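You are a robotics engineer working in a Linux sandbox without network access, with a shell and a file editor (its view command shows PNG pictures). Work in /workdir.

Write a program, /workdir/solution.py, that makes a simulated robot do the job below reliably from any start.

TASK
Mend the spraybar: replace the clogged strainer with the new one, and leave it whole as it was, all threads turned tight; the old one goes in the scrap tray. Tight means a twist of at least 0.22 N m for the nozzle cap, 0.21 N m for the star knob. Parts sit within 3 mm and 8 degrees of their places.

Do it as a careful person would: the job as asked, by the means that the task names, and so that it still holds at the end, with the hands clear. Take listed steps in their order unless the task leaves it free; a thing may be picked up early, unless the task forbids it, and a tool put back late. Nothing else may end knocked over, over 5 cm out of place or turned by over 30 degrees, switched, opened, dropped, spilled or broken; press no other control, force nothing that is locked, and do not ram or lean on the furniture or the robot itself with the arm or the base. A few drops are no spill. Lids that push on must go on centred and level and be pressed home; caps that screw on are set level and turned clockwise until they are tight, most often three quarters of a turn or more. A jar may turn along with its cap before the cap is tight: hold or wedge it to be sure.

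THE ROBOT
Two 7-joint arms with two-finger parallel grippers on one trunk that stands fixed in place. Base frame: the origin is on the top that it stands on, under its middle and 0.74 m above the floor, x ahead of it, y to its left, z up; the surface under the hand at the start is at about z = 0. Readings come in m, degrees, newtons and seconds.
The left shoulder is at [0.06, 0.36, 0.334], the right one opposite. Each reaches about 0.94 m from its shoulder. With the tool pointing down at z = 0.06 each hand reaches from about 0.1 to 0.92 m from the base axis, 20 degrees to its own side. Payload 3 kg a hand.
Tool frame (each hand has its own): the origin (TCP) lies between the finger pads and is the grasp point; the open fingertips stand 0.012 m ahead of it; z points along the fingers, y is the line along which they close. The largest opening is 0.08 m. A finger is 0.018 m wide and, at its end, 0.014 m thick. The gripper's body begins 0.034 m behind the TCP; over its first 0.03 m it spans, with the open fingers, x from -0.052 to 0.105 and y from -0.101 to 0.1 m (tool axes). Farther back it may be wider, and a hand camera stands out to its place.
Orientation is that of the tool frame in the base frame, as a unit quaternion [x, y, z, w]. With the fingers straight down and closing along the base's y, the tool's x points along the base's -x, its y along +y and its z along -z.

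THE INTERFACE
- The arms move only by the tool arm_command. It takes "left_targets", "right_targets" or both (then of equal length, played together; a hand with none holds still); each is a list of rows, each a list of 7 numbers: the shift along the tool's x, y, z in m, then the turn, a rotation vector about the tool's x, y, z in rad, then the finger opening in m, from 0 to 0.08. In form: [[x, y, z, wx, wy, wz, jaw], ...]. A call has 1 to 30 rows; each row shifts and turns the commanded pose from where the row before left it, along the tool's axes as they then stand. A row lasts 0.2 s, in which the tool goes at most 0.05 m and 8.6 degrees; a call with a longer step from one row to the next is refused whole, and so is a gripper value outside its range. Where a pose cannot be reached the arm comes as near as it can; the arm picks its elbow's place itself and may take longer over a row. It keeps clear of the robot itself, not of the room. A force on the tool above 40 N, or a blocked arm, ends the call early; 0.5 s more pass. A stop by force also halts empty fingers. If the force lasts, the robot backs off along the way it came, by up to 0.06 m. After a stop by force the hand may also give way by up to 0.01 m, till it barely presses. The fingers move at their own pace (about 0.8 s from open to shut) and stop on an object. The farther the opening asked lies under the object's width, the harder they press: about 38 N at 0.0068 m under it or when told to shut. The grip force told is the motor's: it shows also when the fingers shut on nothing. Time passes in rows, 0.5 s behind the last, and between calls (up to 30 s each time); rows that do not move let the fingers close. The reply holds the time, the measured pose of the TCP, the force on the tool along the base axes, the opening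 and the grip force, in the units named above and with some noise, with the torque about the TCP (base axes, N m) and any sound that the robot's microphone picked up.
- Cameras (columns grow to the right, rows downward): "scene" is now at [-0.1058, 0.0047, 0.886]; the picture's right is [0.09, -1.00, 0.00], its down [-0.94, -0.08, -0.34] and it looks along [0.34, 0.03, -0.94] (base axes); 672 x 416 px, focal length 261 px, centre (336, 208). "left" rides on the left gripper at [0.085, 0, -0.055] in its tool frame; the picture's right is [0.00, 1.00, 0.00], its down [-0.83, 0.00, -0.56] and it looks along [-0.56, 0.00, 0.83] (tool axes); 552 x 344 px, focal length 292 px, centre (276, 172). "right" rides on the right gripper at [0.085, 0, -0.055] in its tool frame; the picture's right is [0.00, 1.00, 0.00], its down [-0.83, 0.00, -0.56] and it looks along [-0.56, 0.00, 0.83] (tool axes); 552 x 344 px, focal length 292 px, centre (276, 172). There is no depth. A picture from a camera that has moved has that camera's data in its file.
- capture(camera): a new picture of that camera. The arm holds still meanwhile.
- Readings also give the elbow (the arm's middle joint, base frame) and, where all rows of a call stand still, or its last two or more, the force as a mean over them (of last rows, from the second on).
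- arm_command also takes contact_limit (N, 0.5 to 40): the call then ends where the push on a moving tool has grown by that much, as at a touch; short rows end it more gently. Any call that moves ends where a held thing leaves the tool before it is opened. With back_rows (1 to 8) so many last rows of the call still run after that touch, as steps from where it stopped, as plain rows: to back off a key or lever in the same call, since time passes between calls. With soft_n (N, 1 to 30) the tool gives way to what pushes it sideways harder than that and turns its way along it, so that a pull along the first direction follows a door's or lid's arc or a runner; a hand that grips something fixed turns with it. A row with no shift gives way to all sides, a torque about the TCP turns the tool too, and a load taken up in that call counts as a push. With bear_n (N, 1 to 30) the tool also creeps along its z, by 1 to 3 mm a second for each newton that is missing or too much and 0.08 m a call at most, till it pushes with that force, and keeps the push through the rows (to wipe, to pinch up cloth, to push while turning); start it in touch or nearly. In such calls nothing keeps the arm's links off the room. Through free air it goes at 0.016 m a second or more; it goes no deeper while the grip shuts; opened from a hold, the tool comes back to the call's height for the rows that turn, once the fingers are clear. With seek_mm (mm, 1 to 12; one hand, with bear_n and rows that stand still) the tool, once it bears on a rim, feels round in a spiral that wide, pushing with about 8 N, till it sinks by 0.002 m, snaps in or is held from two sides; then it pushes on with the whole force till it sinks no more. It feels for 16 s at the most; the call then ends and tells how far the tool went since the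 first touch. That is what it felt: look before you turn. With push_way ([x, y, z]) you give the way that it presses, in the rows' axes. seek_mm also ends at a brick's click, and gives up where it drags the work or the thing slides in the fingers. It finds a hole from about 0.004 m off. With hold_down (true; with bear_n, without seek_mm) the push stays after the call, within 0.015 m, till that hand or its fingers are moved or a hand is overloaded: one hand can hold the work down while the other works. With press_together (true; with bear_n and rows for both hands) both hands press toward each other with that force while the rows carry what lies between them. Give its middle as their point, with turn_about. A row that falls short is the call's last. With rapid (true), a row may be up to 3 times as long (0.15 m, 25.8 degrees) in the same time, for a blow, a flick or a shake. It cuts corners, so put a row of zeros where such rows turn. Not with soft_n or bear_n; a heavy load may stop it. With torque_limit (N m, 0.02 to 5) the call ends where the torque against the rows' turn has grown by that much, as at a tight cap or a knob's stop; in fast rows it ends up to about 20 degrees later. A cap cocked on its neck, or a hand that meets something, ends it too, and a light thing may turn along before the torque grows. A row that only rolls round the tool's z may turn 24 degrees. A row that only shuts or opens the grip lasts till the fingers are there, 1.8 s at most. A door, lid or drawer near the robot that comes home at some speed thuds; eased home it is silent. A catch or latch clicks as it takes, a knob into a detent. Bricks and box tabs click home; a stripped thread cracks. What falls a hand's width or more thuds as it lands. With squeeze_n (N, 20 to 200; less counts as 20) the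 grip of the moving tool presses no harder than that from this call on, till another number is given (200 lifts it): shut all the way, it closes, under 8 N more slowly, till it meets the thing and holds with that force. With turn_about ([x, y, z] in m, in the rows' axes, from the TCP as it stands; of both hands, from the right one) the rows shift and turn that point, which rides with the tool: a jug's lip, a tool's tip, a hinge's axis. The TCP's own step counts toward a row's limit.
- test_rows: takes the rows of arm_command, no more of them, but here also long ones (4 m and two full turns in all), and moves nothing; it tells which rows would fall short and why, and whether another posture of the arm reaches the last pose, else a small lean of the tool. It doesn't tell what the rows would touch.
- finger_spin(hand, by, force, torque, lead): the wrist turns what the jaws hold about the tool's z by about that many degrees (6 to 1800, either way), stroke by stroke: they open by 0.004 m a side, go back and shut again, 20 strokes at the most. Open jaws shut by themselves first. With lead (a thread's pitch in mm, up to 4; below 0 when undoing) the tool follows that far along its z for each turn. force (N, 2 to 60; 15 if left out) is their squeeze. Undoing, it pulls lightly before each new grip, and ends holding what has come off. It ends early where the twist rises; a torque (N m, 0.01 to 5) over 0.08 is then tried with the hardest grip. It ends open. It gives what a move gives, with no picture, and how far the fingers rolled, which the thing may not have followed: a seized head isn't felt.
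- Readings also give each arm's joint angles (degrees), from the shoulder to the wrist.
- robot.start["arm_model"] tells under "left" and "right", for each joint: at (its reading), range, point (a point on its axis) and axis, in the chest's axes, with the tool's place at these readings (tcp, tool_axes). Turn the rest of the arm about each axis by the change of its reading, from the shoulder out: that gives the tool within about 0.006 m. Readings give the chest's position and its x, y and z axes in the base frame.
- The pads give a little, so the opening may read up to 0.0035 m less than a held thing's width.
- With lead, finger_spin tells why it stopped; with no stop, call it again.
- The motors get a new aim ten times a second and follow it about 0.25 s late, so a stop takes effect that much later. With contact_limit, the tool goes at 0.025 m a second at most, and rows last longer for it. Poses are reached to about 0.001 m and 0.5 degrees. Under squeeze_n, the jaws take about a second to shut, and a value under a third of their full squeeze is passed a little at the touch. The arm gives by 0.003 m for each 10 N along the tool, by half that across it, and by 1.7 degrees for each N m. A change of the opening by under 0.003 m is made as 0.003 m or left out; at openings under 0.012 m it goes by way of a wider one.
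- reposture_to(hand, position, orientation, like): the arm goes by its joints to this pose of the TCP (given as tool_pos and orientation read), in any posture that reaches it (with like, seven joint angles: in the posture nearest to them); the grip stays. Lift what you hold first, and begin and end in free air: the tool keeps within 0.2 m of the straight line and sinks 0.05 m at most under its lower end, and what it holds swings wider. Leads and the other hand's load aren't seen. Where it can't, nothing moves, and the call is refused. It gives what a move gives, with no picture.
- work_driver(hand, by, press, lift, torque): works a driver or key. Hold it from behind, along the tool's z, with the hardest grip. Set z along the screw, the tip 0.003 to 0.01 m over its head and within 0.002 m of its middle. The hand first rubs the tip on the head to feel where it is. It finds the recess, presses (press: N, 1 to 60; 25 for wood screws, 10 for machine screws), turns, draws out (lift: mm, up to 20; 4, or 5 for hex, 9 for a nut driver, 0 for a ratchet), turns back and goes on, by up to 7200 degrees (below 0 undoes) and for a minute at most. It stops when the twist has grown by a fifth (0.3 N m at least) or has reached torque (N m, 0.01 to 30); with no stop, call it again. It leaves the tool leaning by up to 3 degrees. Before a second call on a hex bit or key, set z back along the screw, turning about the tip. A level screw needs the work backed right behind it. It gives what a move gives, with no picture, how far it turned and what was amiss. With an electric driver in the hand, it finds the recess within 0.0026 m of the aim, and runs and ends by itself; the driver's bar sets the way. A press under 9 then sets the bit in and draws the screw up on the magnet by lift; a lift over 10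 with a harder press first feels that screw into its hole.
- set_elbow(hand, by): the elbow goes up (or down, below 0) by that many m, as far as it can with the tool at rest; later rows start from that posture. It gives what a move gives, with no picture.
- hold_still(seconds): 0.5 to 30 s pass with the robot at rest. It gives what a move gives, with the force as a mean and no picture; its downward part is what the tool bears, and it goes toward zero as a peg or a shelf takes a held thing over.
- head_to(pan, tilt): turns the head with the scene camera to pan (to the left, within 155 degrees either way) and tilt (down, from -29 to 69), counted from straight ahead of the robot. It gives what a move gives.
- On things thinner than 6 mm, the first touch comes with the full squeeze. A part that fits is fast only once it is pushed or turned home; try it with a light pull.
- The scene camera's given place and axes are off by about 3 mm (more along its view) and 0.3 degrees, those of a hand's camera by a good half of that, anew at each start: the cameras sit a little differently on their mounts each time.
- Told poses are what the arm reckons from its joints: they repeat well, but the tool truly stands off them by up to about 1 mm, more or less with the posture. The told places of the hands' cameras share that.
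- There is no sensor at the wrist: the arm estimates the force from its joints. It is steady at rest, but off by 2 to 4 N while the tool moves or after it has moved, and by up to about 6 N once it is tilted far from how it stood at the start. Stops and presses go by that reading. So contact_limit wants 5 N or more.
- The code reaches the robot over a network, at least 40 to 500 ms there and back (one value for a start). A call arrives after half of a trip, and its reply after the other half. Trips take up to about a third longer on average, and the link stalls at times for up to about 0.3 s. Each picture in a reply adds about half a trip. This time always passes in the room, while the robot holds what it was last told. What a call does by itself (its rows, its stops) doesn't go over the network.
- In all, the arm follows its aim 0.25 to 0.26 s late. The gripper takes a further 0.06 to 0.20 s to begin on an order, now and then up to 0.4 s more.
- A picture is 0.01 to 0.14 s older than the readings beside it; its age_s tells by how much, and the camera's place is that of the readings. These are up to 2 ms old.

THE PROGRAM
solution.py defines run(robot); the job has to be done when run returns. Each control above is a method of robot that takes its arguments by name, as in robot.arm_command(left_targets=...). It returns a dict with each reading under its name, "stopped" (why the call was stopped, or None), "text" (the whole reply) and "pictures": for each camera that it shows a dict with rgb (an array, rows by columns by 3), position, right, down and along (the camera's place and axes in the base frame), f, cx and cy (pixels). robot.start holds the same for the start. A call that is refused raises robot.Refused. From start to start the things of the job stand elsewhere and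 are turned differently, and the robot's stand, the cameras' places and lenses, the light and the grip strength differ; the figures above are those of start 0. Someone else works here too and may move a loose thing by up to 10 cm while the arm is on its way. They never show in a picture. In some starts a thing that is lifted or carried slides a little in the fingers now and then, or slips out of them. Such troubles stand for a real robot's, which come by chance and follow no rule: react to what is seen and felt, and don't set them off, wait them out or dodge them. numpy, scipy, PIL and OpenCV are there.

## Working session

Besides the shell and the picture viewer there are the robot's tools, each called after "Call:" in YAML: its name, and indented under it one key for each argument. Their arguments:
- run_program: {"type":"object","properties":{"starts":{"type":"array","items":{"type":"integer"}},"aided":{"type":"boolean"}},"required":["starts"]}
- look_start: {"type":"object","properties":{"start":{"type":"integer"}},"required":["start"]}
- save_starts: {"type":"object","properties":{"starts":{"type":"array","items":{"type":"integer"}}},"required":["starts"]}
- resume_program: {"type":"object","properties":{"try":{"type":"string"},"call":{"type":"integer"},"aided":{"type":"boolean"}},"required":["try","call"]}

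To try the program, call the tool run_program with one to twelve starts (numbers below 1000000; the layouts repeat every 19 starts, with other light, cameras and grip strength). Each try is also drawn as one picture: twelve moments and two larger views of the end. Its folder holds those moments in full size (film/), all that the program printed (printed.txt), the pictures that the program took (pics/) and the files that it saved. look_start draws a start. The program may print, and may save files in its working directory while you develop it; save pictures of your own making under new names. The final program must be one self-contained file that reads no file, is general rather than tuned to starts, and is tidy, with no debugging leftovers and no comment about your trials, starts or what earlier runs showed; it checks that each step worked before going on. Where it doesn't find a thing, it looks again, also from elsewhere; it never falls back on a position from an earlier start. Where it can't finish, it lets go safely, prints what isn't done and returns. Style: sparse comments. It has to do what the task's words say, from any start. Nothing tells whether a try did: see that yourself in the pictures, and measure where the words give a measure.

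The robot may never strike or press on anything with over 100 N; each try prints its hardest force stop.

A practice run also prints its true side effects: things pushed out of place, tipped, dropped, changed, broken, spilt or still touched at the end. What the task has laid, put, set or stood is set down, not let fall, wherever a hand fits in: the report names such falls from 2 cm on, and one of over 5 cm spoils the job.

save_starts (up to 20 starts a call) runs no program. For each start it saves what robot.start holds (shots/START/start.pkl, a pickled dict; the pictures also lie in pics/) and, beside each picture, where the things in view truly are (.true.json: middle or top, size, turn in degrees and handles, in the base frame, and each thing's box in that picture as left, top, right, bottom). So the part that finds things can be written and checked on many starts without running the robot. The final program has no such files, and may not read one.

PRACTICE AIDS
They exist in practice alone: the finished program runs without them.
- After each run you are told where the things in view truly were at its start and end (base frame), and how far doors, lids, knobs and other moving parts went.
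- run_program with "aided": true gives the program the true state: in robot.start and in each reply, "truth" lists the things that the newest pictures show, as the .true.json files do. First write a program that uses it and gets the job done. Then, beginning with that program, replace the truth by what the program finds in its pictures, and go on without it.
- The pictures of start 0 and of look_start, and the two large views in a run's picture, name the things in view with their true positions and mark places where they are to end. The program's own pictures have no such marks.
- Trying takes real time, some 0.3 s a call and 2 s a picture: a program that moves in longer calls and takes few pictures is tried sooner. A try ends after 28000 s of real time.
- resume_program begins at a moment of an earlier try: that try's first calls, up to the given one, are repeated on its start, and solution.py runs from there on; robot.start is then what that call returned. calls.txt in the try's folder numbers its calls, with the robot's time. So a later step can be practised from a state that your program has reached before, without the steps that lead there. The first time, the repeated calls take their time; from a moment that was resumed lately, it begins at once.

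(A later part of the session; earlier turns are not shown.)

```bash
cd /workdir && ls dev && wc -l dev/*.py && cat dev/build.sh && cat dev/job.py
```

```text
arm.py
build.sh
fake.py
find.py
grip.py
job.py
kin.py
layouts.py
lib.py
log.py
mont.py
ortho.py
ov.py
parts.py
room.py
view.py
   122 dev/arm.py
    80 dev/fake.py
   198 dev/find.py
    85 dev/grip.py
   641 dev/job.py
   123 dev/kin.py
    12 dev/layouts.py
  1488 dev/lib.py
    99 dev/log.py
    11 dev/mont.py
    17 dev/ortho.py
    16 dev/ov.py
   108 dev/parts.py
   138 dev/room.py
    73 dev/view.py
  3211 total
cd /workdir/dev && cat kin.py view.py arm.py parts.py find.py room.py grip.py job.py > lib.py && cp lib.py ../solution.py
[ "$1" = final ] || cat log.py $1 >> ../solution.py
python -m pyflakes lib.py 2>/dev/null; python -c "import lib"


BENCH = lattice(np.arange(6, 66), np.arange(-72, 73), [0]).reshape(60, -1, 3) * 0.01
SURVEY = {'right': (((0.47, -0.38), 10), ((0.30, -0.03), 25)), 'left': (((0.45, 0.45), 12), ((0.29, 0.22), 27))}
HOVER = 0.035
TWIST = 0.4


class Lost(Trouble):
    """The part is not in the hand, or not where it was thought to be."""


def looking_at(point, away, R):
    """Where the TCP is when the hand's camera has the point in the middle of its picture."""
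    return point - R @ (CAMERA_AT + away * CAMERA_ALONG)


def tightness(gap, least):
    return np.where(gap < least, np.inf, 3 * np.maximum(0, 1 - gap / 0.02) ** 2)


class Job:
    def __init__(self, robot):
        self.arms = [Arm(robot, 'right'), Arm(robot, 'left')]
        self.room = Room(self.arms)
        self.arm = self.held = self.hold = self.bar = self.bar_axes = None
        self.bare = np.zeros(BENCH.shape[:2], bool)
        self.knobs = [Part('right knob', KNOB), Part('left knob', KNOB)]
        self.guard, self.cap, self.tip = Part('guard', GUARD), Part('cap', CAP), Part('tip', TIP)
        self.old, self.new = Part('clogged strainer', CLOGGED), Part('new strainer', STRAINER)
        self.tray, self.block = Part('tray', TRAY), Part('block', BLOCK)
        self.room.parts = [*self.knobs, self.guard, self.cap, self.tip, self.old, self.new, self.tray, self.block]

    # Moving about

    def use(self, arm):
        if arm is not self.arm:
            if self.arm:
                self.home()
                self.arm.posture(PARKED_JOINTS)
            self.arm = arm
            arm.posture(READY_JOINTS)

    def home(self):
        if not self.go(*(v[0] for v in self.arm.chain.forward(READY_JOINTS)[:2])):
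            self.arm.move(np.maximum(self.arm.p, [-1, -1, 0.3]), contact_limit=15)
        self.arm.posture(READY_JOINTS)

    def way(self, p, R, lift=0.0):
        """Poses that lead to `lift` above (p, R), from where the arm can go on down; or None."""
        arm = self.arm
        points = [HAND, fingers(arm.opening if self.held else arm.jaw)]
        if self.held:
            points.append(self.hold.foot + self.held.skin @ self.hold.axes.T)
        ways = self.room.ways(arm, p + lift * UP, R, np.vstack(points), self.room.prisms(arm, [self.held]),
                              0.018 if self.held else 0.04)
        return next((poses for poses in islice(ways, 3) if arm.can_follow(poses + [(p, R)])), None)

    def go(self, p, R, lift=0.0, jaw=None):
        """Travels to `lift` above the pose; tells whether it got there."""
        arm = self.arm
        if jaw is not None and not self.held:
            arm.jaw = min(0.08, float(jaw))
        for _ in range(2):
            poses = self.way(p, R, lift)
            if poses is None:
                return False
            arrived = arm.follow(poses)
            self.feel_hold()
            if arrived:
                return True
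            arm.move(np.maximum(arm.p, [-1, -1, 0.2]), contact_limit=15)
            arm.posture(arm.chain.inverse(arm.p, arm.R)[0][0])
        return False

    def go_best(self, p, R, costs, lift=0.0, jaws=0.08):
        """Travels to the cheapest of the poses that an arm gets to; gives its index, or None."""
        for arm in sorted(costs, key=lambda arm: costs[arm].min(initial=np.inf)):
            cost = costs[arm].copy()
            for _ in range(min(14, np.isfinite(cost).sum())):
                k = cost.argmin()
                self.use(arm)
                if self.go(p[k], R[k], lift, np.broadcast_to(jaws, len(p))[k]):
                    return k
                cost += 0.7 * (swing(R, R[k]) < 12)
                cost[k] = np.inf
        return None

    def rate(self, arm, p, R, points, without=(), least=0.003):
        """A cost for each pose, infinite where the hand doesn't fit or reach."""
        cost = tightness(clearance(p, R, points, self.room.prisms(arm, without)), least)
        cost[p[:, 2] + (R[:, 2] @ HAND.T).min(1) < 0.004] = np.inf
        for at in (p, np.maximum(p, [-1, -1, 0.15])):
            fits = np.isfinite(cost)
            if fits.any():
                cost[fits] += self.room.strain(arm, at[fits], R[fits]) / 2
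        return cost + 0.6 * (arm is not self.arm)

    # Looking

    def survey(self):
        for arm in self.arms:
            hub, z = arm.chain.shoulder, np.clip(arm.p[2], 0.30, 0.35)
            out = unit((arm.p - hub) * [1, 1, 0])
            arm.follow([(np.r_[(arm.p - 0.03 * out)[:2], z], arm.R), (np.r_[(hub + 0.37 * out)[:2], 0.34], arm.R)], jaw=0.08)
        self.arms[1].posture(PARKED_JOINTS)
        views = []
        for shift in ((0, 0), (-0.03, 0.1), (-0.03, -0.1)):
            for arm in self.arms:
                if self.arm:
                    self.arm.posture(PARKED_JOINTS)
                self.arm = arm
                arm.posture(READY_JOINTS)
                for place, tilt in SURVEY[arm.name]:
                    arm.move(looking_at(np.r_[np.add(place, shift), 0], 0.54, facing(0, tilt)), facing(0, tilt))
                    views.append(arm.look())
                arm.posture(READY_JOINTS)
            count, middle, yaw = max(map(find_bar, views), key=lambda found: found[0])
            if count > 3.3:
                break
        else:
            raise Trouble('the spraybar was not found')
        self.set_bar(middle, about_z(yaw))
        for knob, x in zip(self.knobs, STUDS):
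            knob.assign(middle + x * self.bar_axes[:, 0], self.bar_axes)
        leaflet = find_leaflet(views, middle, self.bar_axes)
        if leaflet:
            self.room.add_leaflet(*leaflet)
        for part in (self.tray, self.block, self.new):
            self.spot(part, views)
        for view in views:
            pixels = view.project(BENCH)
            self.bare |= view.inside(pixels) & (pixels[..., 1] < 245) & (view.lookup(view.saturation, pixels) < 0.15)

    def set_bar(self, middle, axes):
        self.bar, self.bar_axes = middle, axes
        self.room.add_bar(middle, axes)
        self.guard.assign(middle, axes)

    def lookalikes(self, part):
        """Places and radii of other things of the part's colour."""
        others = [(other.foot + other.axes[:, 2] * other.outline[:, 2].mean(), 0.012) for other in self.room.parts
                  if other is not part and other.foot is not None and other.kind.colour == part.kind.colour]
        if part.kind.colour == 'gold':
            others += [(self.bar + self.bar_axes @ [x, 0, z], 0.012) for x in NOZZLES for z in (0.075, 0.098)]
            others.append((self.bar + self.bar_axes @ [-0.228, 0, 0.04], 0.015))
        return others

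    def spot(self, part, views, within=np.inf):
        """Notes where the part rests, if one of the pictures shows it."""
        if part.kind is GUARD:
            match, foot, axes = max((find_guard(view, part.foot, part.axes, min(within, 0.2)) for view in views),
                                    key=lambda found: found[0])
            found = match > 0.3
        else:
            supports = [] if part.kind.length else [
                other.prism()._replace(top=TRAY_FLOOR) if other is self.tray else other.prism()
                for other in (self.guard, self.tray, self.block) if other.foot is not None]
            misfit, foot, axes = min((find_resting(view, part, within, self.lookalikes(part), supports) for view in views),
                                     key=lambda found: found[0])
            found = misfit < 1.2 and self.on_bench(foot)
            if found and min(axes[2, 2], part.axes[2, 2]) > 0.95 and not part.kind.length:
                axes = about_z(heading(part.axes[:, 0]))
        if found:
            part.foot, part.axes, part.mounted = foot, axes, False
        return found

    def spot_on_seat(self, part, view):
        """Notes how high the part sits on its seat, if the picture shows it there."""
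        kind = part.kind
        above = kind.thread or 0.006
        match, foot, _ = refine(view, kind, part.seat + above / 2 * UP, self.bar_axes, self.bar_axes,
                                [0.002, 0.002, above / 2 + 0.005, 0])
        if match > 0.45:
            part.foot, part.mounted = np.r_[part.seat[:2], foot[2]], True
            if part.axes[2, 2] < 0.99 or kind is GUARD:
                part.axes = self.bar_axes
        return match > 0.45

    def on_bench(self, point):
        prisms = self.room.things.get('leaflet', []) + self.room.things['back']
        return abs(point[1]) < 0.75 and distance(point + 0.01 * UP, prisms) > 0

    def view_of(self, point, away, yaws=YAWS):
        """A picture of the point from the handiest direction, or None if there is none."""
        turns = lattice(yaws, (0, 15, 30))
        R = facing(turns[:, 0], turns[:, 1])
        p = looking_at(point, away, R)
        sight = point + np.linspace(0.035 / away, 1, 40)[:, None, None] * (p + R @ CAMERA_AT - point)
        hidden = distance(sight, self.room.prisms(without=[part for part in self.room.parts if not part.mounted])).min(0) < 0.008
        base = np.where(p[:, 2] > 0.36, np.inf, 2.0 * hidden + 0.5 * (p[:, 2] > 0.3))
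        costs = {arm: base + self.rate(arm, p, R, np.vstack([HAND, fingers(0.08)]), least=0.012)
                 + (swing(R, arm.R) / 350 if arm is self.arm else 0.9) for arm in ([self.arm] if self.held else self.arms)}
        return None if self.go_best(p, R, costs) is None else self.arm.look()

    def search(self, part):
        """Looks for a part, from close by its last place first and then farther afield."""
        last = self.bar + 0.2 * self.bar_axes[:, 0] if part.foot is None else part.foot * [1, 1, 0]
        looks = [(last, 0.3, YAWS)] + [(last, 0.33, YAWS[k:k + 4]) for k in range(0, 24, 4)]
        looks += [(self.bar + self.bar_axes @ [x, y, 0], 0.45, YAWS) for y in (0.08, -0.12) for x in (0.3, 0.0, -0.3)]
        by_seat = part.seat is not None and apart(last, part.seat) < 0.03
        for count, (point, away, yaws) in enumerate(looks):
            if by_seat and count in (0, 3):
                view = self.view_of(part.seat + part.kind.height * UP, 0.17, YAWS[count * 4:count * 4 + 12] if count else YAWS)
                if view and self.spot_on_seat(part, view):
                    return
            view = self.view_of(point, away, yaws)
            if view and self.spot(part, [view], 0.15 if count < 3 and part.foot is not None else np.inf):
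                for thing in (self.tray, self.block):
                    self.spot(thing, [view], 0.15)
                return
        raise Trouble(f'the {part.name} was not found')

    def calibrate(self, knob):
        """Finds how the hand's camera sits from pictures of a knob from several sides."""
        arm, top, working = self.arm, knob.foot + KNOB.height * UP, self.arm.told[1]
        views, pixels = [], []
        for offsets in ([0], [-105, -85, -65], [105, 85, 65], [0]):
            R = about_z(offsets) @ working
            p = np.tile(top + (0.024 if views else 0.06) * UP, (len(R), 1))
            cost = self.rate(arm, p, R, HAND, least=0.01) + np.arange(len(R))
            if self.go_best(p, R, {arm: cost}) is not None:
                view = arm.look()
                foot, misfit = find_level(view, knob, top - KNOB.height * UP, 0.02)
                if misfit < 2.0:
                    top = foot + KNOB.height * UP
                    views.append(view)
                    pixels.append(view.project(top))
        if len(views) < 3:
            return

        def misses(x):
            for view in views:
                view.remount(x[:6])
            seen = [view.project([x[6], x[7], top[2]]) - pixel for view, pixel in zip(views, pixels)]
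            return np.r_[np.concatenate(seen) / 0.7, x[:3] / 0.002, x[3:6] / 0.003]
        x = least_squares(misses, np.r_[np.zeros(6), top[:2]], x_scale=0.001, loss='soft_l1').x
        arm.mount = x[:6]
        knob.assign(x[6:], knob.axes)

    # Taking hold

    def placings(self, arm, part, hold, places, yaws):
        """Poses of the tool, and their costs, that put a part so held down at the places."""
        cost, tilt = best_rest(part, hold, places[0, 2])
        R = facing(yaws, tilt)
        p = places + part.rise(R[0] @ hold.axes) * UP - R @ hold.foot
        return p, R, cost + self.rate(arm, p, R, HAND, [part])

    def goals(self, part, goal):
        """Places, and yaws of the tool there."""
        if goal == 'tray':
            options = lattice([-0.025, 0, 0.025], [-0.015, 0, 0.015], YAWS[::2])
            return self.tray.foot + (options * [1, 1, 0]) @ self.tray.axes.T + TRAY_FLOOR * UP, options[:, 2]
        yaws = heading(self.bar_axes[:, 0]) + (np.array([0.0, 180.0]) if part.kind is GUARD else YAWS)
        return np.tile(part.seat + part.kind.thread * UP, (len(yaws), 1)), yaws

    def onward(self, arm, part, p, R, cost, goal):
        """Adds to the costs of the best grips what it takes to reach the goal with them; the others get infinite."""
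        total, known = np.full(len(cost), np.inf), {}
        for k in np.argsort(cost)[:np.isfinite(cost).sum()]:
            hold = clamped(part, part.foot, part.axes, p[k], R[k])
            key = tuple(hold.axes[:, 2].round(2))
            if key not in known and cost[k] < total.min() + 1:
                if goal is None:
                    known[key] = best_rest(part, hold, 0.0)[0]
                elif goal == 'tray' or hold.lean < part.kind.slant:
                    known[key] = self.placings(arm, part, hold, *self.goals(part, goal))[2].min()
            total[k] = cost[k] + known.get(key, np.inf)
        return total + 1.5 * (goal == 'seat' and arm is not part.finder)

    def hover(self, part, goal, failed):
        """Goes over the part; gives the pose and opening for a grip, whether it is tight, and whether it will do for the goal."""
        for tight, least in ((False, 0.004), (True, 0.001)):
            p, R, jaw, cost = grips(part, tight)
            cost = cost + sum(2.0 * (swing(R, bad) < 10) for bad in failed)
            prisms = self.room.prisms(without=[part])
            if not part.mounted:
                cost += tightness(clearance(p, R, fingers(jaw), prisms), least)
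            fits = np.flatnonzero(np.isfinite(cost))
            if len(fits) > 600:
                fits = fits[np.argsort(cost[fits] + tightness(clearance(p[fits], R[fits], HAND, prisms), least))[:1500]]
< truncated lines 319-370 >
...                 if other is not part and other.foot is not None and not other.mounted]
        gaps = [distance(part.middle * [1, 1, 0], [other.prism()]) for other in others]
        if min(gaps, default=1) > 0.08:
            raise Trouble(f'no hand fits at the {part.name}')
        self.bring(others[np.argmin(gaps)], None, wanted=part)

    def grasped(self, part, hold):
        self.held, self.hold = part, hold
        rise = part.kind.seat + part.kind.entry - self.held_pose()[0][2] if part.mounted else 0.006
        part.mounted = False
        self.arm.shift((max(rise, 0.0) + 0.008) * UP, step=0.008)
        self.feel_hold()

    def held_pose(self):
        return self.arm.p + self.arm.R @ self.hold.foot, self.arm.R @ self.hold.axes

    def feel_hold(self):
        part = self.held
        if part and self.arm.opening < 0.5 * part.kind.width:
            foot, axes = self.held_pose()
            self.held, part.foot, part.axes = None, foot * [1, 1, 0], about_z(heading(axes[:, 0]))
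            raise Lost(f'the {part.name} slipped out')

    def look_at_hold(self, leeway=(0.0015, 0.0015, 0.012, 6)):
        """Notes how the held part has slid and swung in the fingers."""
        arm, part = self.arm, self.held
        across = unit(np.cross(UP, arm.R[:, 1]))
        frame = np.array([across, arm.R[:, 1], np.cross(across, arm.R[:, 1])]).T
        before = self.held_pose()
        match, foot, axes = refine(arm.look(), part.kind, *before, frame, np.multiply(leeway, [1, 1, 1, 0.5 if part.kind is GUARD else 1]))
        if match > 0.45:
            if swing(axes, before[1]) < (1 if part.kind is GUARD else 4):
                foot, axes = foot + (axes - before[1])[:, 2] * part.kind.height / 2, before[1]
            self.hold = clamped(part, foot, axes, arm.p, arm.R)

    # Setting down

    def lower(self, part, place, yaw):
        """Lowers the held part onto the place beneath it; tells how far above that it has stopped."""
        arm = self.arm
        self.look_at_hold()
        p, R, _ = (v[0] for v in self.placings(arm, part, self.hold, place[None], np.array([yaw])))
        arm.settle(np.r_[p[:2], max(arm.told[0][2], p[2] + 0.005)], R)
        arm.move(p - 0.002 * UP, step=0.0025, contact_limit=8)
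        self.feel_hold()
        return arm.p[2] - p[2]

    def let_go(self):
        arm, part = self.arm, self.held
        part.foot, part.axes = self.held_pose()
        self.held, arm.told = None, (arm.p, arm.R)
        arm.move(arm.p, jaw=arm.opening + 0.013)

    def set_down(self, part, place, yaw):
        """Tells whether the place was free."""
        if self.lower(part, place, yaw) > 0.012:
            self.arm.shift(0.02 * UP, step=0.008)
            return False
        self.let_go()
        self.arm.shift(HOVER * UP, step=0.012)
        if not self.spot(part, [self.arm.look()], 0.012 if part.kind is GUARD else 0.1):
            self.search(part)
        return True

    def free_places(self, part, wanted, relay):
        """Places for the held part on bare bench, well apart from the rest, with yaws of the tool and costs."""
        places = BENCH[::2, ::2].reshape(-1, 3)
        places = places[np.abs(apart(places, self.arm.chain.shoulder) - 0.5) < 0.27]
        turns = wrap(YAWS[::2])
        yaws = heading([self.arm.R[1, 1], -self.arm.R[0, 1]]) + turns
        shape = part.skin[::2] if part.kind is GUARD else circle(part.kind.radius + 0.005, 0.0, 8)
        points = places[:, None, None] + shape @ about_z(yaws).transpose(0, 2, 1)
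        cells = np.rint((points - BENCH[0, 0])[..., :2] / 0.01).astype(int).clip(0, np.array(self.bare.shape) - 1)
        room = distance(points, self.room.prisms(without=[part]), 0.07).min(2)
        loose = [other for other in self.room.parts if other is not part and other.foot is not None and not other.mounted]
        good = self.bare[cells[..., 0], cells[..., 1]].all(2) & (room > 0.02)
        for other in loose:
            good &= distance(points, [other.prism()]).min(2) > (0.09 if other in (self.new, wanted) else 0.04)
        cost = 6 * apart(places, self.arm.p if relay else part.seat)[:, None] + 14 * (0.07 - room)
        cost = np.where(good, cost + np.abs(turns) / (60 if part.kind is GUARD else 600), np.inf)
        best = np.argsort(cost.min(1))[:min(good.any(1).sum(), 220)]
        places, yaws, cost = np.repeat(places[best], len(yaws), 0), np.tile(yaws, len(best)), cost[best]
        if relay and len(best):
            regrips = [self.rate(arm, places + part.kind.grip * UP, facing(yaws), HAND, [part], 0.006) + 0.5 * (arm is not part.finder)
                       for arm in self.arms]
            cost += np.min(regrips, 0).reshape(cost.shape).min(1, keepdims=True)
        return places, yaws, cost.ravel()

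    def park(self, part, wanted=None, relay=False):
        """Puts the held part down on the bench, away from the wanted one; in a relay, where a better grip can be had."""
        places, yaws, cost = self.free_places(part, wanted, relay)
        if len(places):
            p, R, strain = self.placings(self.arm, part, self.hold, places, yaws)
            cost, options = cost + strain, []
            while np.isfinite(cost).any() and len(options) < 8:
                k = cost.argmin()
                poses = self.way(p[k], R[k], 0.016)
                if poses:
                    options.append((cost[k] + 8 * max(at[2] for at, _ in poses), k))
                cost[apart(places, places[k]) < 0.07] = np.inf
            for _, k in sorted(options):
                if self.go(p[k], R[k], 0.016) and self.set_down(part, places[k], yaws[k]):
                    return
        raise Trouble(f'no room for the {part.name}')

    def in_tray(self, part):
        floor = self.tray.prism()
        return distance(part.middle * [1, 1, 0], [floor._replace(half=np.subtract(floor.half, 0.005))]) == 0

    def discard(self, part):
        """Sets the held part down in the tray; tells whether it has."""
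        for _ in range(3):
            places, yaws = self.goals(part, 'tray')
            p, R, cost = self.placings(self.arm, part, self.hold, places, yaws)
            k = self.go_best(p, R, {self.arm: cost + 15 * apart(places, self.tray.foot)}, 0.06)
            if k is None:
                return False
            expected = self.tray.foot
            if not self.spot(self.tray, [self.arm.look()], 0.15):
                self.search(self.tray)
            elif apart(self.tray.foot, expected) < 0.01:
                self.arm.move(p[k] + 0.016 * UP, step=0.015)
                self.feel_hold()
                return self.set_down(part, places[k], yaws[k])
        return False

    def seat(self, part):
        """Lowers the held part into its place on the bar, feeling for the way in if it catches; tells whether it is in."""
        arm, kind = self.arm, part.kind
        places, yaws = self.goals(part, 'seat')
        p, R, cost = self.placings(arm, part, self.hold, places, yaws)
        lift = kind.entry - kind.thread + 0.014
        k = self.go_best(p, R, {arm: cost + 0.3 * np.abs(R[:, :, 0] @ self.bar_axes[:, 0]) + swing(R, arm.R) / 1000}, lift)
        if k is None:
            return False

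        def caught():
            self.look_at_hold()
            return self.held_pose()[0][2] > places[k, 2] + kind.short
        if self.lower(part, places[k], yaws[k]) > kind.short and caught():
            arm.follow([arm.told], rest=2, bear_n=8, seek_mm=4, push_way=(arm.told[1].T @ -UP).tolist())
            arm.told = arm.p, arm.R
            self.feel_hold()
            if caught() and kind is not KNOB:
                arm.shift(lift * UP, step=0.008)
                return False
        part.mounted = True
        return True

    def bring(self, part, goal, wanted=None):
        """Takes a part to its goal: 'seat', 'tray', or None for a free place on the bench."""
        for _ in range(9):
            try:
                direct = self.take(part, goal)
                if goal is None:
                    return self.park(part, wanted)
                if not (direct and (self.seat(part) if goal == 'seat' else self.discard(part))):
                    self.park(part, relay=True)
            except Lost as trouble:
                print(trouble)
                self.arm.move(np.maximum(self.arm.p + 0.03 * UP, [-1, -1, 0.1]), jaw=0.08, step=0.02)
                self.search(part)
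                if goal is None and not part.mounted and distance(part.middle * [1, 1, 0], self.room.prisms(without=[part])) > 0.05:
                    return None
            if part.mounted if goal == 'seat' else goal == 'tray' and self.in_tray(part):
                return None
        raise Trouble(f'could not bring the {part.name} to its place')

    # Threads

    def upright_over(self, part, lift):
        """Brings the handiest arm, fingers down and open, over the part's seat, turned so that the wrist has room to roll."""
        R = facing(heading(self.bar_axes[:, 0]) + YAWS)
        p = np.tile(part.foot + part.kind.grip * UP, (len(R), 1))
        costs = {}
        for arm in self.arms:
            cost = self.rate(arm, p, R, HAND, [part])
            costs[arm] = cost + sum(np.roll(cost.clip(0, 5), k) for k in range(-3, 4)) / 3
            costs[arm] -= 2.0 * (arm is part.finder or (part.kind is KNOB and arm.mount is None))
        if self.go_best(p, R, costs, lift) is None:
            raise Trouble(f'the {part.name} is out of reach')

    def straddle(self, part):
        """Puts the open fingers round a threaded part on the bar, on its axis."""
        kind = part.kind
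        self.upright_over(part, 0.06 if kind is KNOB else 0.03)
        arm, R = self.arm, self.arm.told[1]
        if part.finder is None:
            part.finder = arm
            if arm.mount is None and kind is KNOB:
                self.calibrate(part)
            else:
                for lift in (0.06, 0.026) if kind is KNOB else (0.03,):
                    self.go(part.seat + kind.grip * UP, R, lift)
                    place, misfit = find_level(arm.look(), part, part.seat, 0.02 if kind is KNOB else 0.008)
                    if misfit < 2:
                        part.assign(place, part.axes)
        self.go(part.foot + kind.grip * UP, R, 0.026, kind.width + 0.016)
        arm.settle(part.foot + kind.grip * UP, R)

    def unscrew(self, part):
        self.straddle(part)
        arm, kind = self.arm, part.kind
        for _ in range(5):
            if 'come off' in arm.spin(by=-1080, force=30, torque=1.0, lead=-kind.pitch):
                return self.grasped(part, clamped(part, arm.p - kind.grip * UP, part.axes, arm.p, arm.R))
        raise Trouble(f'the {part.name} does not come off')

    def tighten(self, part):
        """Turns the part down its thread; tells whether the twist rose to the torque at the end of it."""
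        kind = part.kind
        if self.held and (self.hold.lean > 3 or abs(self.hold.foot[2] - kind.grip) > 0.004):
            self.let_go()
            part.foot = np.r_[part.seat[:2], part.foot[2]]
            self.arm.shift(HOVER * UP, step=0.012)
        if not self.held:
            self.straddle(part)
        self.held, arm = None, self.arm
        end = arm.p[2] - kind.thread
        for _ in range(5):
            if 'torque asked' in arm.spin(by=1080, force=25, torque=TWIST, lead=kind.pitch):
                return arm.p[2] < end + 0.4 * kind.thread
            if arm.p[2] < end - 0.005:
                break
        return False

    # The job

    def find_clogged(self):
        for x in (0.0, 0.08, -0.08):
            view = self.view_of(self.bar + self.bar_axes @ [x, 0, 0.05], 0.3)
            if view:
                tag = (view.on_level(np.argwhere(view.mask('orange'))[:, ::-1], 0.048) - self.bar) @ self.bar_axes
                along = tag[(np.abs(tag[:, 1]) < 0.035), 0]
                votes = (np.abs(along[:, None] - NOZZLES) < 0.04).sum(0)
                if votes.max() > 40 and votes.max() > 0.7 * votes.sum():
                    self.spot(self.new, [view], 0.12)
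                    return NOZZLES[votes.argmax()]
        raise Trouble('the tag on the clogged nozzle was not found')

    def remove_guard(self):
        right, left = (knob.seat * [1, 1, 0] for knob in self.knobs)
        self.set_bar((left + right) / 2, about_z(heading(left - right)))
        self.bring(self.guard, None)
        self.guard.finder = self.arm

    def remove_cap(self):
        x = self.find_clogged()
        self.room.add_bar(self.bar, self.bar_axes, opened=x)
        for part in (self.cap, self.tip, self.old):
            part.assign(self.bar + x * self.bar_axes[:, 0], self.bar_axes)
        self.bring(self.cap, None)
        for part in (self.tip, self.old, self.new):
            part.assign(self.cap.seat, self.bar_axes, mounted=part is not self.new)
            part.finder = self.cap.finder

    def discard_old(self):
        if self.tray.foot is None:
            self.search(self.tray)
        self.bring(self.old, 'tray')

    def fit(self, part):
        """Puts a part back on the bar and makes sure that it is home."""
        for _ in range(4):
            self.bring(part, 'seat')
            if part.kind.thread:
                tight = self.tighten(part)
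            elif self.held:
                self.let_go()
            if part.kind.thread or self.arm.p[2] < part.seat[2] + part.kind.grip + 0.02:
                self.arm.shift(HOVER * UP, step=0.012)
            if not self.spot_on_seat(part, self.arm.look()):
                self.search(part)
            if part.mounted and (tight if part.kind.thread else part.foot[2] < part.seat[2] + 0.003):
                part.foot = part.seat
                return
        raise Trouble(f'the {part.name} does not go home')

    def steps(self):
        return [('find the spraybar', self.survey),
                *((f'take off the {knob.name}', partial(self.bring, knob, None)) for knob in self.knobs),
                ('take off the guard', self.remove_guard),
                ('take off the cap', self.remove_cap),
                ('take out the tip', partial(self.bring, self.tip, None)),
                ('put the clogged strainer in the tray', self.discard_old),
                *((f'fit the {part.name}', partial(self.fit, part))
                  for part in (self.new, self.tip, self.cap, self.guard, *self.knobs[::-1]))]

    def stand_down(self):
        """Puts down whatever is in the hand and moves clear."""
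        with suppress(Trouble):
            if self.held:
                self.park(self.held)
        if self.arm and not self.held:
            self.home()


def run(robot):
    job = Job(robot)
    steps = job.steps()
    try:
        while steps:
            steps[0][1]()
            steps.pop(0)
    except (Trouble, robot.Refused) as trouble:
        print(f'Stopped: {trouble}. Not done:', '; '.join(name for name, _ in steps))
    with suppress(robot.Refused):
        job.stand_down()
```

```bash
cd /workdir && cat dev/kin.py dev/view.py dev/arm.py dev/parts.py
```

```text
from contextlib import suppress
from dataclasses import dataclass, replace
from functools import partial
from itertools import combinations, islice, permutations
from typing import NamedTuple

import cv2
import numpy as np
from scipy.ndimage import maximum_filter1d
from scipy.optimize import least_squares
from scipy.spatial.transform import Rotation

UP = np.array([0.0, 0.0, 1.0])


def unit(v):
    return np.asarray(v, float) / np.linalg.norm(v)


def turn(vector):
    return Rotation.from_rotvec(vector).as_matrix()


def turn_of(matrix):
    return Rotation.from_matrix(matrix).as_rotvec()


def about_z(degrees):
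    return turn(np.multiply.outer(np.radians(degrees), UP))


def about_x(degrees):
    return turn(np.multiply.outer(np.radians(degrees), [1.0, 0.0, 0.0]))


def about_y(degrees):
    return turn(np.multiply.outer(np.radians(degrees), [0.0, 1.0, 0.0]))


def heading(vector):
    return np.degrees(np.arctan2(vector[1], vector[0]))


def apart(a, b):
    """The level distance between points."""
    return np.linalg.norm((np.asarray(a) - b)[..., :2], axis=-1)


def facing(yaw, tilt=0.0):
    """Tool axes: fingers down, the camera looking toward yaw; tilt > 0 swings the camera up."""
    return about_z(yaw) @ np.diag([-1.0, 1.0, -1.0]) @ about_y(tilt)


def swing(a, b):
    """The angle between orientations, in degrees."""
    return np.degrees(np.linalg.norm(turn_of(a @ b.T), axis=-1))


def wrap(degrees):
    return (degrees + 180.0) % 360.0 - 180.0


class Chain:
    """Forward and inverse kinematics of one arm, for many poses at once; angles in degrees."""

    def __init__(self, start, name):
        model = start['arm_model'][name]
        chest, axes = np.array(start['chest position']), np.array(start['chest axes'])
        self.side = 1 if name == 'left' else -1
        self.at = np.array(model['at'])
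        self.low, self.high = np.array(model['range']).T
        self.points = chest + np.array(model['point']) @ axes
        self.axes = np.array([unit(a) for a in np.array(model['axis']) @ axes])
        self.tcp = chest + np.array(model['tcp']) @ axes
        self.tool = Rotation.from_matrix((np.array(model['tool_axes']) @ axes).T).as_matrix()
        self.shoulder = self.points[0]

    def forward(self, q):
        q = np.radians(np.atleast_2d(q) - self.at)
        R, t = np.tile(np.eye(3), (len(q), 1, 1)), np.zeros((len(q), 3))
        points, axes = [], []
        for k in range(7):
            points.append(t + R @ self.points[k])
            axes.append(R @ self.axes[k])
            R = R @ turn(q[:, k:k + 1] * self.axes[k])
            t = points[-1] - R @ self.points[k]
        return t + R @ self.tcp, R @ self.tool, np.stack(points, 1), np.stack(axes, 1)

    def bearing(self, p):
        d = np.atleast_2d(p) - self.shoulder
        return np.degrees(np.arctan2(d[:, 1], d[:, 0]))

    def seed(self, p, R):
        """The plain elbow-up posture nearest to each pose."""
        bearing = self.bearing(p)
        yaw = np.degrees(np.arctan2(-R[:, 0, 1], R[:, 1, 1]))
        middle = (self.low[6] + self.high[6]) / 2
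        q = np.tile([0.0, 20.0, 0.0, 120.0, 0.0, 40.0, 0.0], (len(bearing), 1))
        q[:, 0] = -self.side * bearing
        q[:, 6] = middle + wrap(self.side * (yaw - bearing) - middle)
        return q

    def inverse(self, p, R, q=None, margin=5.0):
        """Joint angles for each pose, and whether they reach it."""
        p, R = np.atleast_2d(p), np.reshape(R, (-1, 3, 3))
        q = self.seed(p, R) if q is None else np.array(np.broadcast_to(q, (len(p), 7)), float)
        low, high = self.low + margin, self.high - margin
        high[2] = max(50.0, np.abs(q[:, 2]).max() + 5)
        low[2] = -high[2]
        weight = np.ones((len(p), 7))
        for _ in range(40):
            at, axes_now, points, axes = self.forward(q)
            miss = np.hstack([p - at, 0.3 * turn_of(R @ axes_now.transpose(0, 2, 1))])
            good = np.linalg.norm(miss, axis=1) < 5e-4
            if good.all():
                break
            J = np.concatenate([np.cross(axes, at[:, None] - points), 0.3 * axes], 2) * weight[..., None]
            gain = np.linalg.solve(J.transpose(0, 2, 1) @ J + 2e-4 * np.eye(6), miss[..., None])
            step = np.degrees((J @ gain)[..., 0]) * weight
            q += step / np.maximum(1.0, np.abs(step).max(1, keepdims=True) / 15.0)
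            weight = np.where((q < low) | (q > high), 0.2, np.minimum(1.0, weight * 1.3))
            q = np.clip(q, low, high)
        return q, good


# Hue range in degrees and least saturation, after balancing on the grey bench.
COLOURS = {
    'red': (-14, 9, 0.40),
    'orange': (9, 27, 0.62),
    'wood': (14, 33, 0.24),
    'brown': (12, 38, 0.16),
    'gold': (33, 66, 0.27),
    'blue': (200, 238, 0.33),
}


class View:
    """One picture with its camera; `mount` corrects the camera's told place and turn."""

    def __init__(self, picture, gain=None, mount=np.zeros(6)):
        rgb = np.asarray(picture['rgb'], np.float32)
        self.gain = self.balance(rgb) if gain is None else gain
        self.rgb = cv2.GaussianBlur(rgb, (0, 0), 0.7) * np.float32(self.gain / 255)
        self.hue, _, self.value = cv2.split(cv2.cvtColor(self.rgb, cv2.COLOR_RGB2HSV))
        self.white = self.rgb.min(2)
        self.saturation = (self.value - self.white) / (self.value + 0.03)
        self.f = picture['f']
        self.centre = np.array([picture['cx'], picture['cy']]) - 0.5
        self.told_at = np.array(picture['position'], float)
        self.told_axes = Rotation.from_matrix(
            np.array([picture['right'], picture['down'], picture['along']]).T).as_matrix()
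        self.remount(mount)

    @staticmethod
    def balance(rgb):
        pixels = rgb[::3, ::3].reshape(-1, 3) + 1.0
        pixels = pixels[(pixels.min(1) > 30) & (pixels.max(1) < 235)]
        ratios = np.log(pixels / pixels[:, 1:2])
        grey = np.median(ratios, 0)
        for _ in range(3):
            grey = np.median(ratios[np.abs(ratios - grey).max(1) < 0.08], 0)
        return np.exp(-grey)

    def remount(self, mount):
        self.at = self.told_at + self.told_axes @ mount[:3]
        self.axes = self.told_axes @ turn(mount[3:])

    def project(self, points):
        seen = (np.asarray(points) - self.at) @ self.axes
        return self.centre + self.f * seen[..., :2] / np.maximum(seen[..., 2:], 1e-3)

    def on_level(self, pixels, z):
        flat = (np.asarray(pixels, float) - self.centre) / self.f
        rays = np.concatenate([flat, np.ones_like(flat[..., :1])], -1) @ self.axes.T
        return self.at + rays * (z - self.at[2]) / np.minimum(rays[..., 2:], -1e-3)

    def inside(self, pixels, border=2):
        return ((pixels >= border) & (pixels <= np.array(self.hue.shape[::-1]) - 1 - border)).all(-1)

    @staticmethod
    def lookup(image, pixels):
        grid = np.float32(pixels.clip(-9, 9999)).reshape(len(pixels), -1, 2)
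        values = cv2.remap(image, grid, None, cv2.INTER_LINEAR, borderMode=cv2.BORDER_REPLICATE)
        return values.reshape(pixels.shape[:-1] + image.shape[2:])

    def mask(self, colour):
        low, high, least = COLOURS[colour]
        mask = ((self.hue - low) % 360 < high - low) & (self.saturation > least)
        chroma = (self.value - self.white) * mask
        return mask & (chroma > 0.42 * cv2.dilate(chroma, np.ones((5, 5), np.uint8)))

    def blobs(self, mask, least=12):
        """Outlines of the mask's patches, as pixels."""
        closed = cv2.morphologyEx(mask.astype(np.uint8), cv2.MORPH_CLOSE, np.ones((3, 3), np.uint8))
        outlines = cv2.findContours(closed, cv2.RETR_EXTERNAL, cv2.CHAIN_APPROX_NONE)[0]
        return [o[:, 0].astype(float) for o in outlines if cv2.contourArea(o) >= least]


CAMERA_AT = np.array([0.085, 0.0, -0.055])
CAMERA_ALONG = unit([-0.561, 0.0, 0.828])
READY_JOINTS = [25.0, -35.0, 0.0, 150.0, 0.0, 65.0, -20.0]
PARKED_JOINTS = [15.0, -20.0, -90.0, 120.0, -22.0, 75.0, -45.0]


class Trouble(Exception):
    """A step that did not work."""


class Arm:
    """One arm: its readings and the pose that it was last told."""

    def __init__(self, robot, name):
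        self.robot, self.name = robot, name
        self.chain = Chain(robot.start, name)
        self.note(robot.start)
        self.told = self.p, self.R
        self.jaw = self.opening
        self.gain = self.mount = None

    def note(self, reply):
        def read(key):
            return np.array(reply[f'{self.name}_{key}'])
        self.reply = reply
        self.p, self.R = read('tool_pos'), Rotation.from_quat(read('orientation')).as_matrix()
        self.force, self.torque, self.q = read('wrist_force'), read('wrist_torque'), read('joint angles')
        self.opening, self.squeeze = float(read('opening')), float(read('finger_force'))
        return reply

    def rows(self, poses, step):
        p0, R0 = self.told
        rows = []
        for p, R in poses:
            spin = turn_of(R0.T @ R)
            count = int(max(np.linalg.norm(p - p0) / step, np.linalg.norm(spin) / np.radians(8.3))) + 1
            for k in range(count):
                shift = (R0 @ turn(spin * k / count)).T @ (p - p0) / count
                rows.append([float(v) for v in (*shift, *(spin / count), self.jaw)])
            p0, R0 = p, R
        return rows

    def can_follow(self, poses):
        """Asks the robot whether the poses are all in reach and clear of its own body."""
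        poses = [poses[k] for k in np.unique(np.linspace(0, len(poses) - 1, 30).round().astype(int))]
        rows = [[float(v) for v in (*(R0.T @ (p - p0)), *turn_of(R0.T @ R), self.jaw)]
                for (p0, R0), (p, R) in zip([self.told, *poses], poses)]
        try:
            return 'fall short' not in self.robot.test_rows(**{f'{self.name}_targets': rows})['text']
        except self.robot.Refused:
            return False

    def follow(self, poses, step=0.045, jaw=None, rest=0, **options):
        """Runs through the poses; tells whether the last one was reached without a stop."""
        if jaw is not None:
            self.jaw = float(np.clip(jaw, 0.0, 0.08))
        rows = self.rows(poses, step) + [[0.0] * 6 + [self.jaw]] * rest
        for k in range(0, len(rows), 30):
            reply = self.note(self.robot.arm_command(**{f'{self.name}_targets': rows[k:k + 30]}, **options))
            if reply['stopped'] or 'out of reach' in reply['text']:
                self.told = self.p, self.R
                return False
        self.told = poses[-1]
        return True

    def move(self, p, R=None, **options):
        return self.follow([(np.array(p, float), self.told[1] if R is None else R)], **options)

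    def shift(self, by, **options):
        return self.move(self.told[0] + by, **options)

    def settle(self, p, R, within=0.0004):
        """Moves through free air to the pose and takes out what is left of the error."""
        reached = self.move(p, R, step=0.02)
        for _ in range(3):
            if not reached or max(np.linalg.norm(self.p - p), 0.12 * np.linalg.norm(turn_of(self.R.T @ R))) < within:
                break
            self.told = self.p, self.R
            reached = self.move(p, R)
        return reached

    def posture(self, joints):
        p, R = (v[0] for v in self.chain.forward(joints)[:2])
        self.note(self.robot.reposture_to(hand=self.name, position=p.tolist(), like=list(joints),
                                          orientation=Rotation.from_matrix(R).as_quat().tolist()))
        self.told = (self.p, self.R) if self.reply['stopped'] else (p, R)

    def spin(self, **options):
        reply = self.note(self.robot.finger_spin(hand=self.name, **options))
        self.told = self.p, self.R
        self.jaw = 0.0 if self.squeeze > 5 else self.opening
        return reply['text']

    def look(self):
        picture = self.robot.capture(camera=self.name)['pictures'][self.name]
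        view = View(picture, self.gain, np.zeros(6) if self.mount is None else self.mount)
        self.gain = view.gain
        return view

    def sweep(self, p1, R1, q1, via=None):
        """Poses along arcs round the shoulder, rolling the way that the last joint allows; with a via, only there."""
        (p0, R0), hub = self.told, self.chain.shoulder
        swing = self.chain.bearing(p1)[0] - self.chain.bearing(p0)[0]
        roll = self.chain.side * (q1[6] - self.q[6]) + swing
        change = R1 @ R0.T
        roll += wrap(heading([change[0, 0] + change[1, 1], change[1, 0] - change[0, 1]]) - roll)
        lean = turn_of(R0.T @ about_z(-roll) @ R1)
        stops = [(p0, 0), (p1, 1)] if via is None else [(p0, 0), (via, 0), (via, 1), (p1, 1)]
        keys = np.array([[apart(p, hub), self.chain.bearing(p)[0], share] for p, share in stops])
        track = [keys[:1]]
        for a, b in zip(keys, keys[1:]):
            r, bearing, share = np.abs(b - a)
            degrees = bearing + share * (abs(roll - swing) + np.degrees(np.linalg.norm(lean)))
            count = int(max(np.hypot(r, np.radians(bearing) * b[0]) / 0.025, degrees / 8.0)) + 1
            track.append(np.linspace(a, b, count + 1)[1:])
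        r, bearing, share = np.vstack(track).T
        p = hub + r[:, None] * about_z(bearing)[:, :, 0]
        p[[0, -1]] = p0, p1
        R = about_z(bearing - bearing[0] + share * (roll - swing)) @ R0 @ turn(share[:, None] * lean)
        return p, R, self.q + share[:, None] * (q1 - self.q)


@dataclass(frozen=True)
class Kind:
    """The shape of a thing; heights count along its axis from its foot."""
    height: float
    radius: float
    colour: str = ''
    length: float = 0.0   # of things that aren't round
    profile: tuple = ()   # (height, radius) of the circles that outline it
    patch: tuple = ()     # the same for its coloured portion, if that is not all of it
    rims: tuple = ()      # the same for the circles that show as edges
    slopes: tuple = (90,)  # of its axis, for each way that it can rest
    width: float = 0.0    # between the jaws
    band: tuple = ()      # heights between which it has that width
    grip: float = 0.0     # height of the TCP in an upright grip
    lowest: float = 0.0   # height that the fingers stay above
    seat: float = 0.0     # height of its foot over the bench when it is in place
    entry: float = 0.0    # how far above that it first meets the bar
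    thread: float = 0.0   # how far above that its thread starts
    pitch: float = 0.0    # mm a turn
    slant: float = 2.0    # degrees that the tool may lean from its axis while it is put in place
    short: float = 0.004  # how far above its seat, or the start of its thread, it counts as entered


KNOB = Kind(0.018, 0.016, 'gold', profile=((0.0, 0.008), (0.006, 0.0155), (0.018, 0.0155)), patch=((0.018, 0.0083),),
            rims=((0.0184, 0.0042), (0.0184, 0.0083)), slopes=(90,),
            width=0.031, band=(0.007, 0.017), grip=0.016, lowest=0.003, seat=0.096, entry=0.010, thread=0.007, pitch=1.25,
            short=0.002)
CAP = Kind(0.030, 0.017, 'gold', profile=((0.0, 0.017), (0.026, 0.017), (0.03, 0.014)),
           rims=((0.001, 0.0172), (0.0265, 0.0172), (0.03, 0.0145), (0.03, 0.007)), slopes=(90, 0, -90),
           width=0.034, band=(0.01, 0.026), grip=0.024, lowest=0.005, seat=0.060, entry=0.042, thread=0.008, pitch=3.0)
TIP = Kind(0.024, 0.0105, 'gold', profile=((0.0, 0.004), (0.005, 0.0105), (0.008, 0.0105), (0.021, 0.0063), (0.024, 0.0045)),
           rims=((0.005, 0.0104), (0.008, 0.0104), (0.024, 0.0046), (0.024, 0.002)), slopes=(90, 52, -16),
           width=0.0125, band=(0.01, 0.021), grip=0.0215, lowest=0.009, seat=0.078, entry=0.005, slant=16, short=0.0028)
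STRAINER = Kind(0.034, 0.0105, 'blue', profile=((0.0, 0.0068), (0.0255, 0.0105), (0.034, 0.0105)),
                patch=((0.0235, 0.0065), (0.0255, 0.0105), (0.034, 0.0105)),
                rims=((0.0, 0.0065), (0.025, 0.0106), (0.034, 0.0104), (0.034, 0.0046)), slopes=(90, 8, -90),
                width=0.021, band=(0.026, 0.034), grip=0.0375, lowest=0.02, seat=0.049, entry=0.026, slant=47, short=0.012)
CLOGGED = replace(STRAINER, colour='brown', patch=(), grip=0.0388, lowest=0.0266)
GUARD = Kind(0.014, 0.025, length=0.412,
             width=0.05, band=(0.003, 0.014), grip=0.0145, lowest=0.002, seat=0.082, entry=0.024)
TRAY = Kind(0.028, 0.055, 'red', length=0.13)
BLOCK = Kind(0.03, 0.035, 'wood', length=0.09)

TRAY_FLOOR = 0.004
STUDS = np.array([-0.188, 0.188])
NOZZLES = np.array([-0.135, -0.045, 0.045, 0.135])


def circle(radius, z=0.0, count=24):
    angles = np.arange(count) * 2 * np.pi / count
    return np.stack([radius * np.cos(angles), radius * np.sin(angles), np.full(count, z)], 1)


def lattice(*ranges):
    return np.stack(np.meshgrid(*ranges, indexing='ij'), -1).reshape(-1, len(ranges))


class Prism(NamedTuple):
    """An upright box, grown sideways by a radius."""
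    middle: np.ndarray
    top: float
    axes: np.ndarray = np.eye(3)
    half: tuple = (0.0, 0.0)
    radius: float = 0.0
    bottom: float = 0.0


class Part:
    """A loose thing: where its foot is, how it is turned, and where on the bar it belongs."""

    def __init__(self, name, kind):
        self.name, self.kind = name, kind
        self.foot, self.axes, self.mounted = None, np.eye(3), False
        self.seat = self.finder = None
        x, y, levels = kind.length / 2, kind.radius, (0.0, kind.height)
        if kind.length:
            self.skin = lattice(np.linspace(-x, x, 25), [-y, 0, y], [0.0])
            self.outline = lattice([-x + 0.002, x - 0.002], [-y + 0.002, y - 0.002], levels)
        else:
            self.skin = np.vstack([circle(r, z, 12) for z, r in kind.profile])
            self.outline = np.vstack([circle(r, z) for z, r in kind.patch or kind.profile])

    def assign(self, place, axes, mounted=True):
        self.seat = np.array([place[0], place[1], self.kind.seat])
        if mounted:
            self.foot, self.axes, self.mounted = self.seat, axes, True

    def rise(self, axes):
        """How high its foot is over its lowest point when it is so turned."""
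        return -(axes[..., 2, :] @ self.skin.T).min(-1)

    @property
    def middle(self):
        return self.foot + self.axes[:, 2] * self.kind.height / 2

    @property
    def standing(self):
        return abs(self.axes[2, 2]) > 0.95

    def prism(self):
        kind = self.kind
        if kind.length:
            return Prism(self.middle, self.foot[2] + kind.height, self.axes, (kind.length / 2, kind.radius))
        top = self.foot[2] + (self.skin @ self.axes[2]).max()
        half = 0.0 if self.standing else kind.height / 2 - kind.radius / 2
        return Prism(self.middle, top, about_z(heading(self.axes[:, 2])), (half, 0.0), kind.radius)
```

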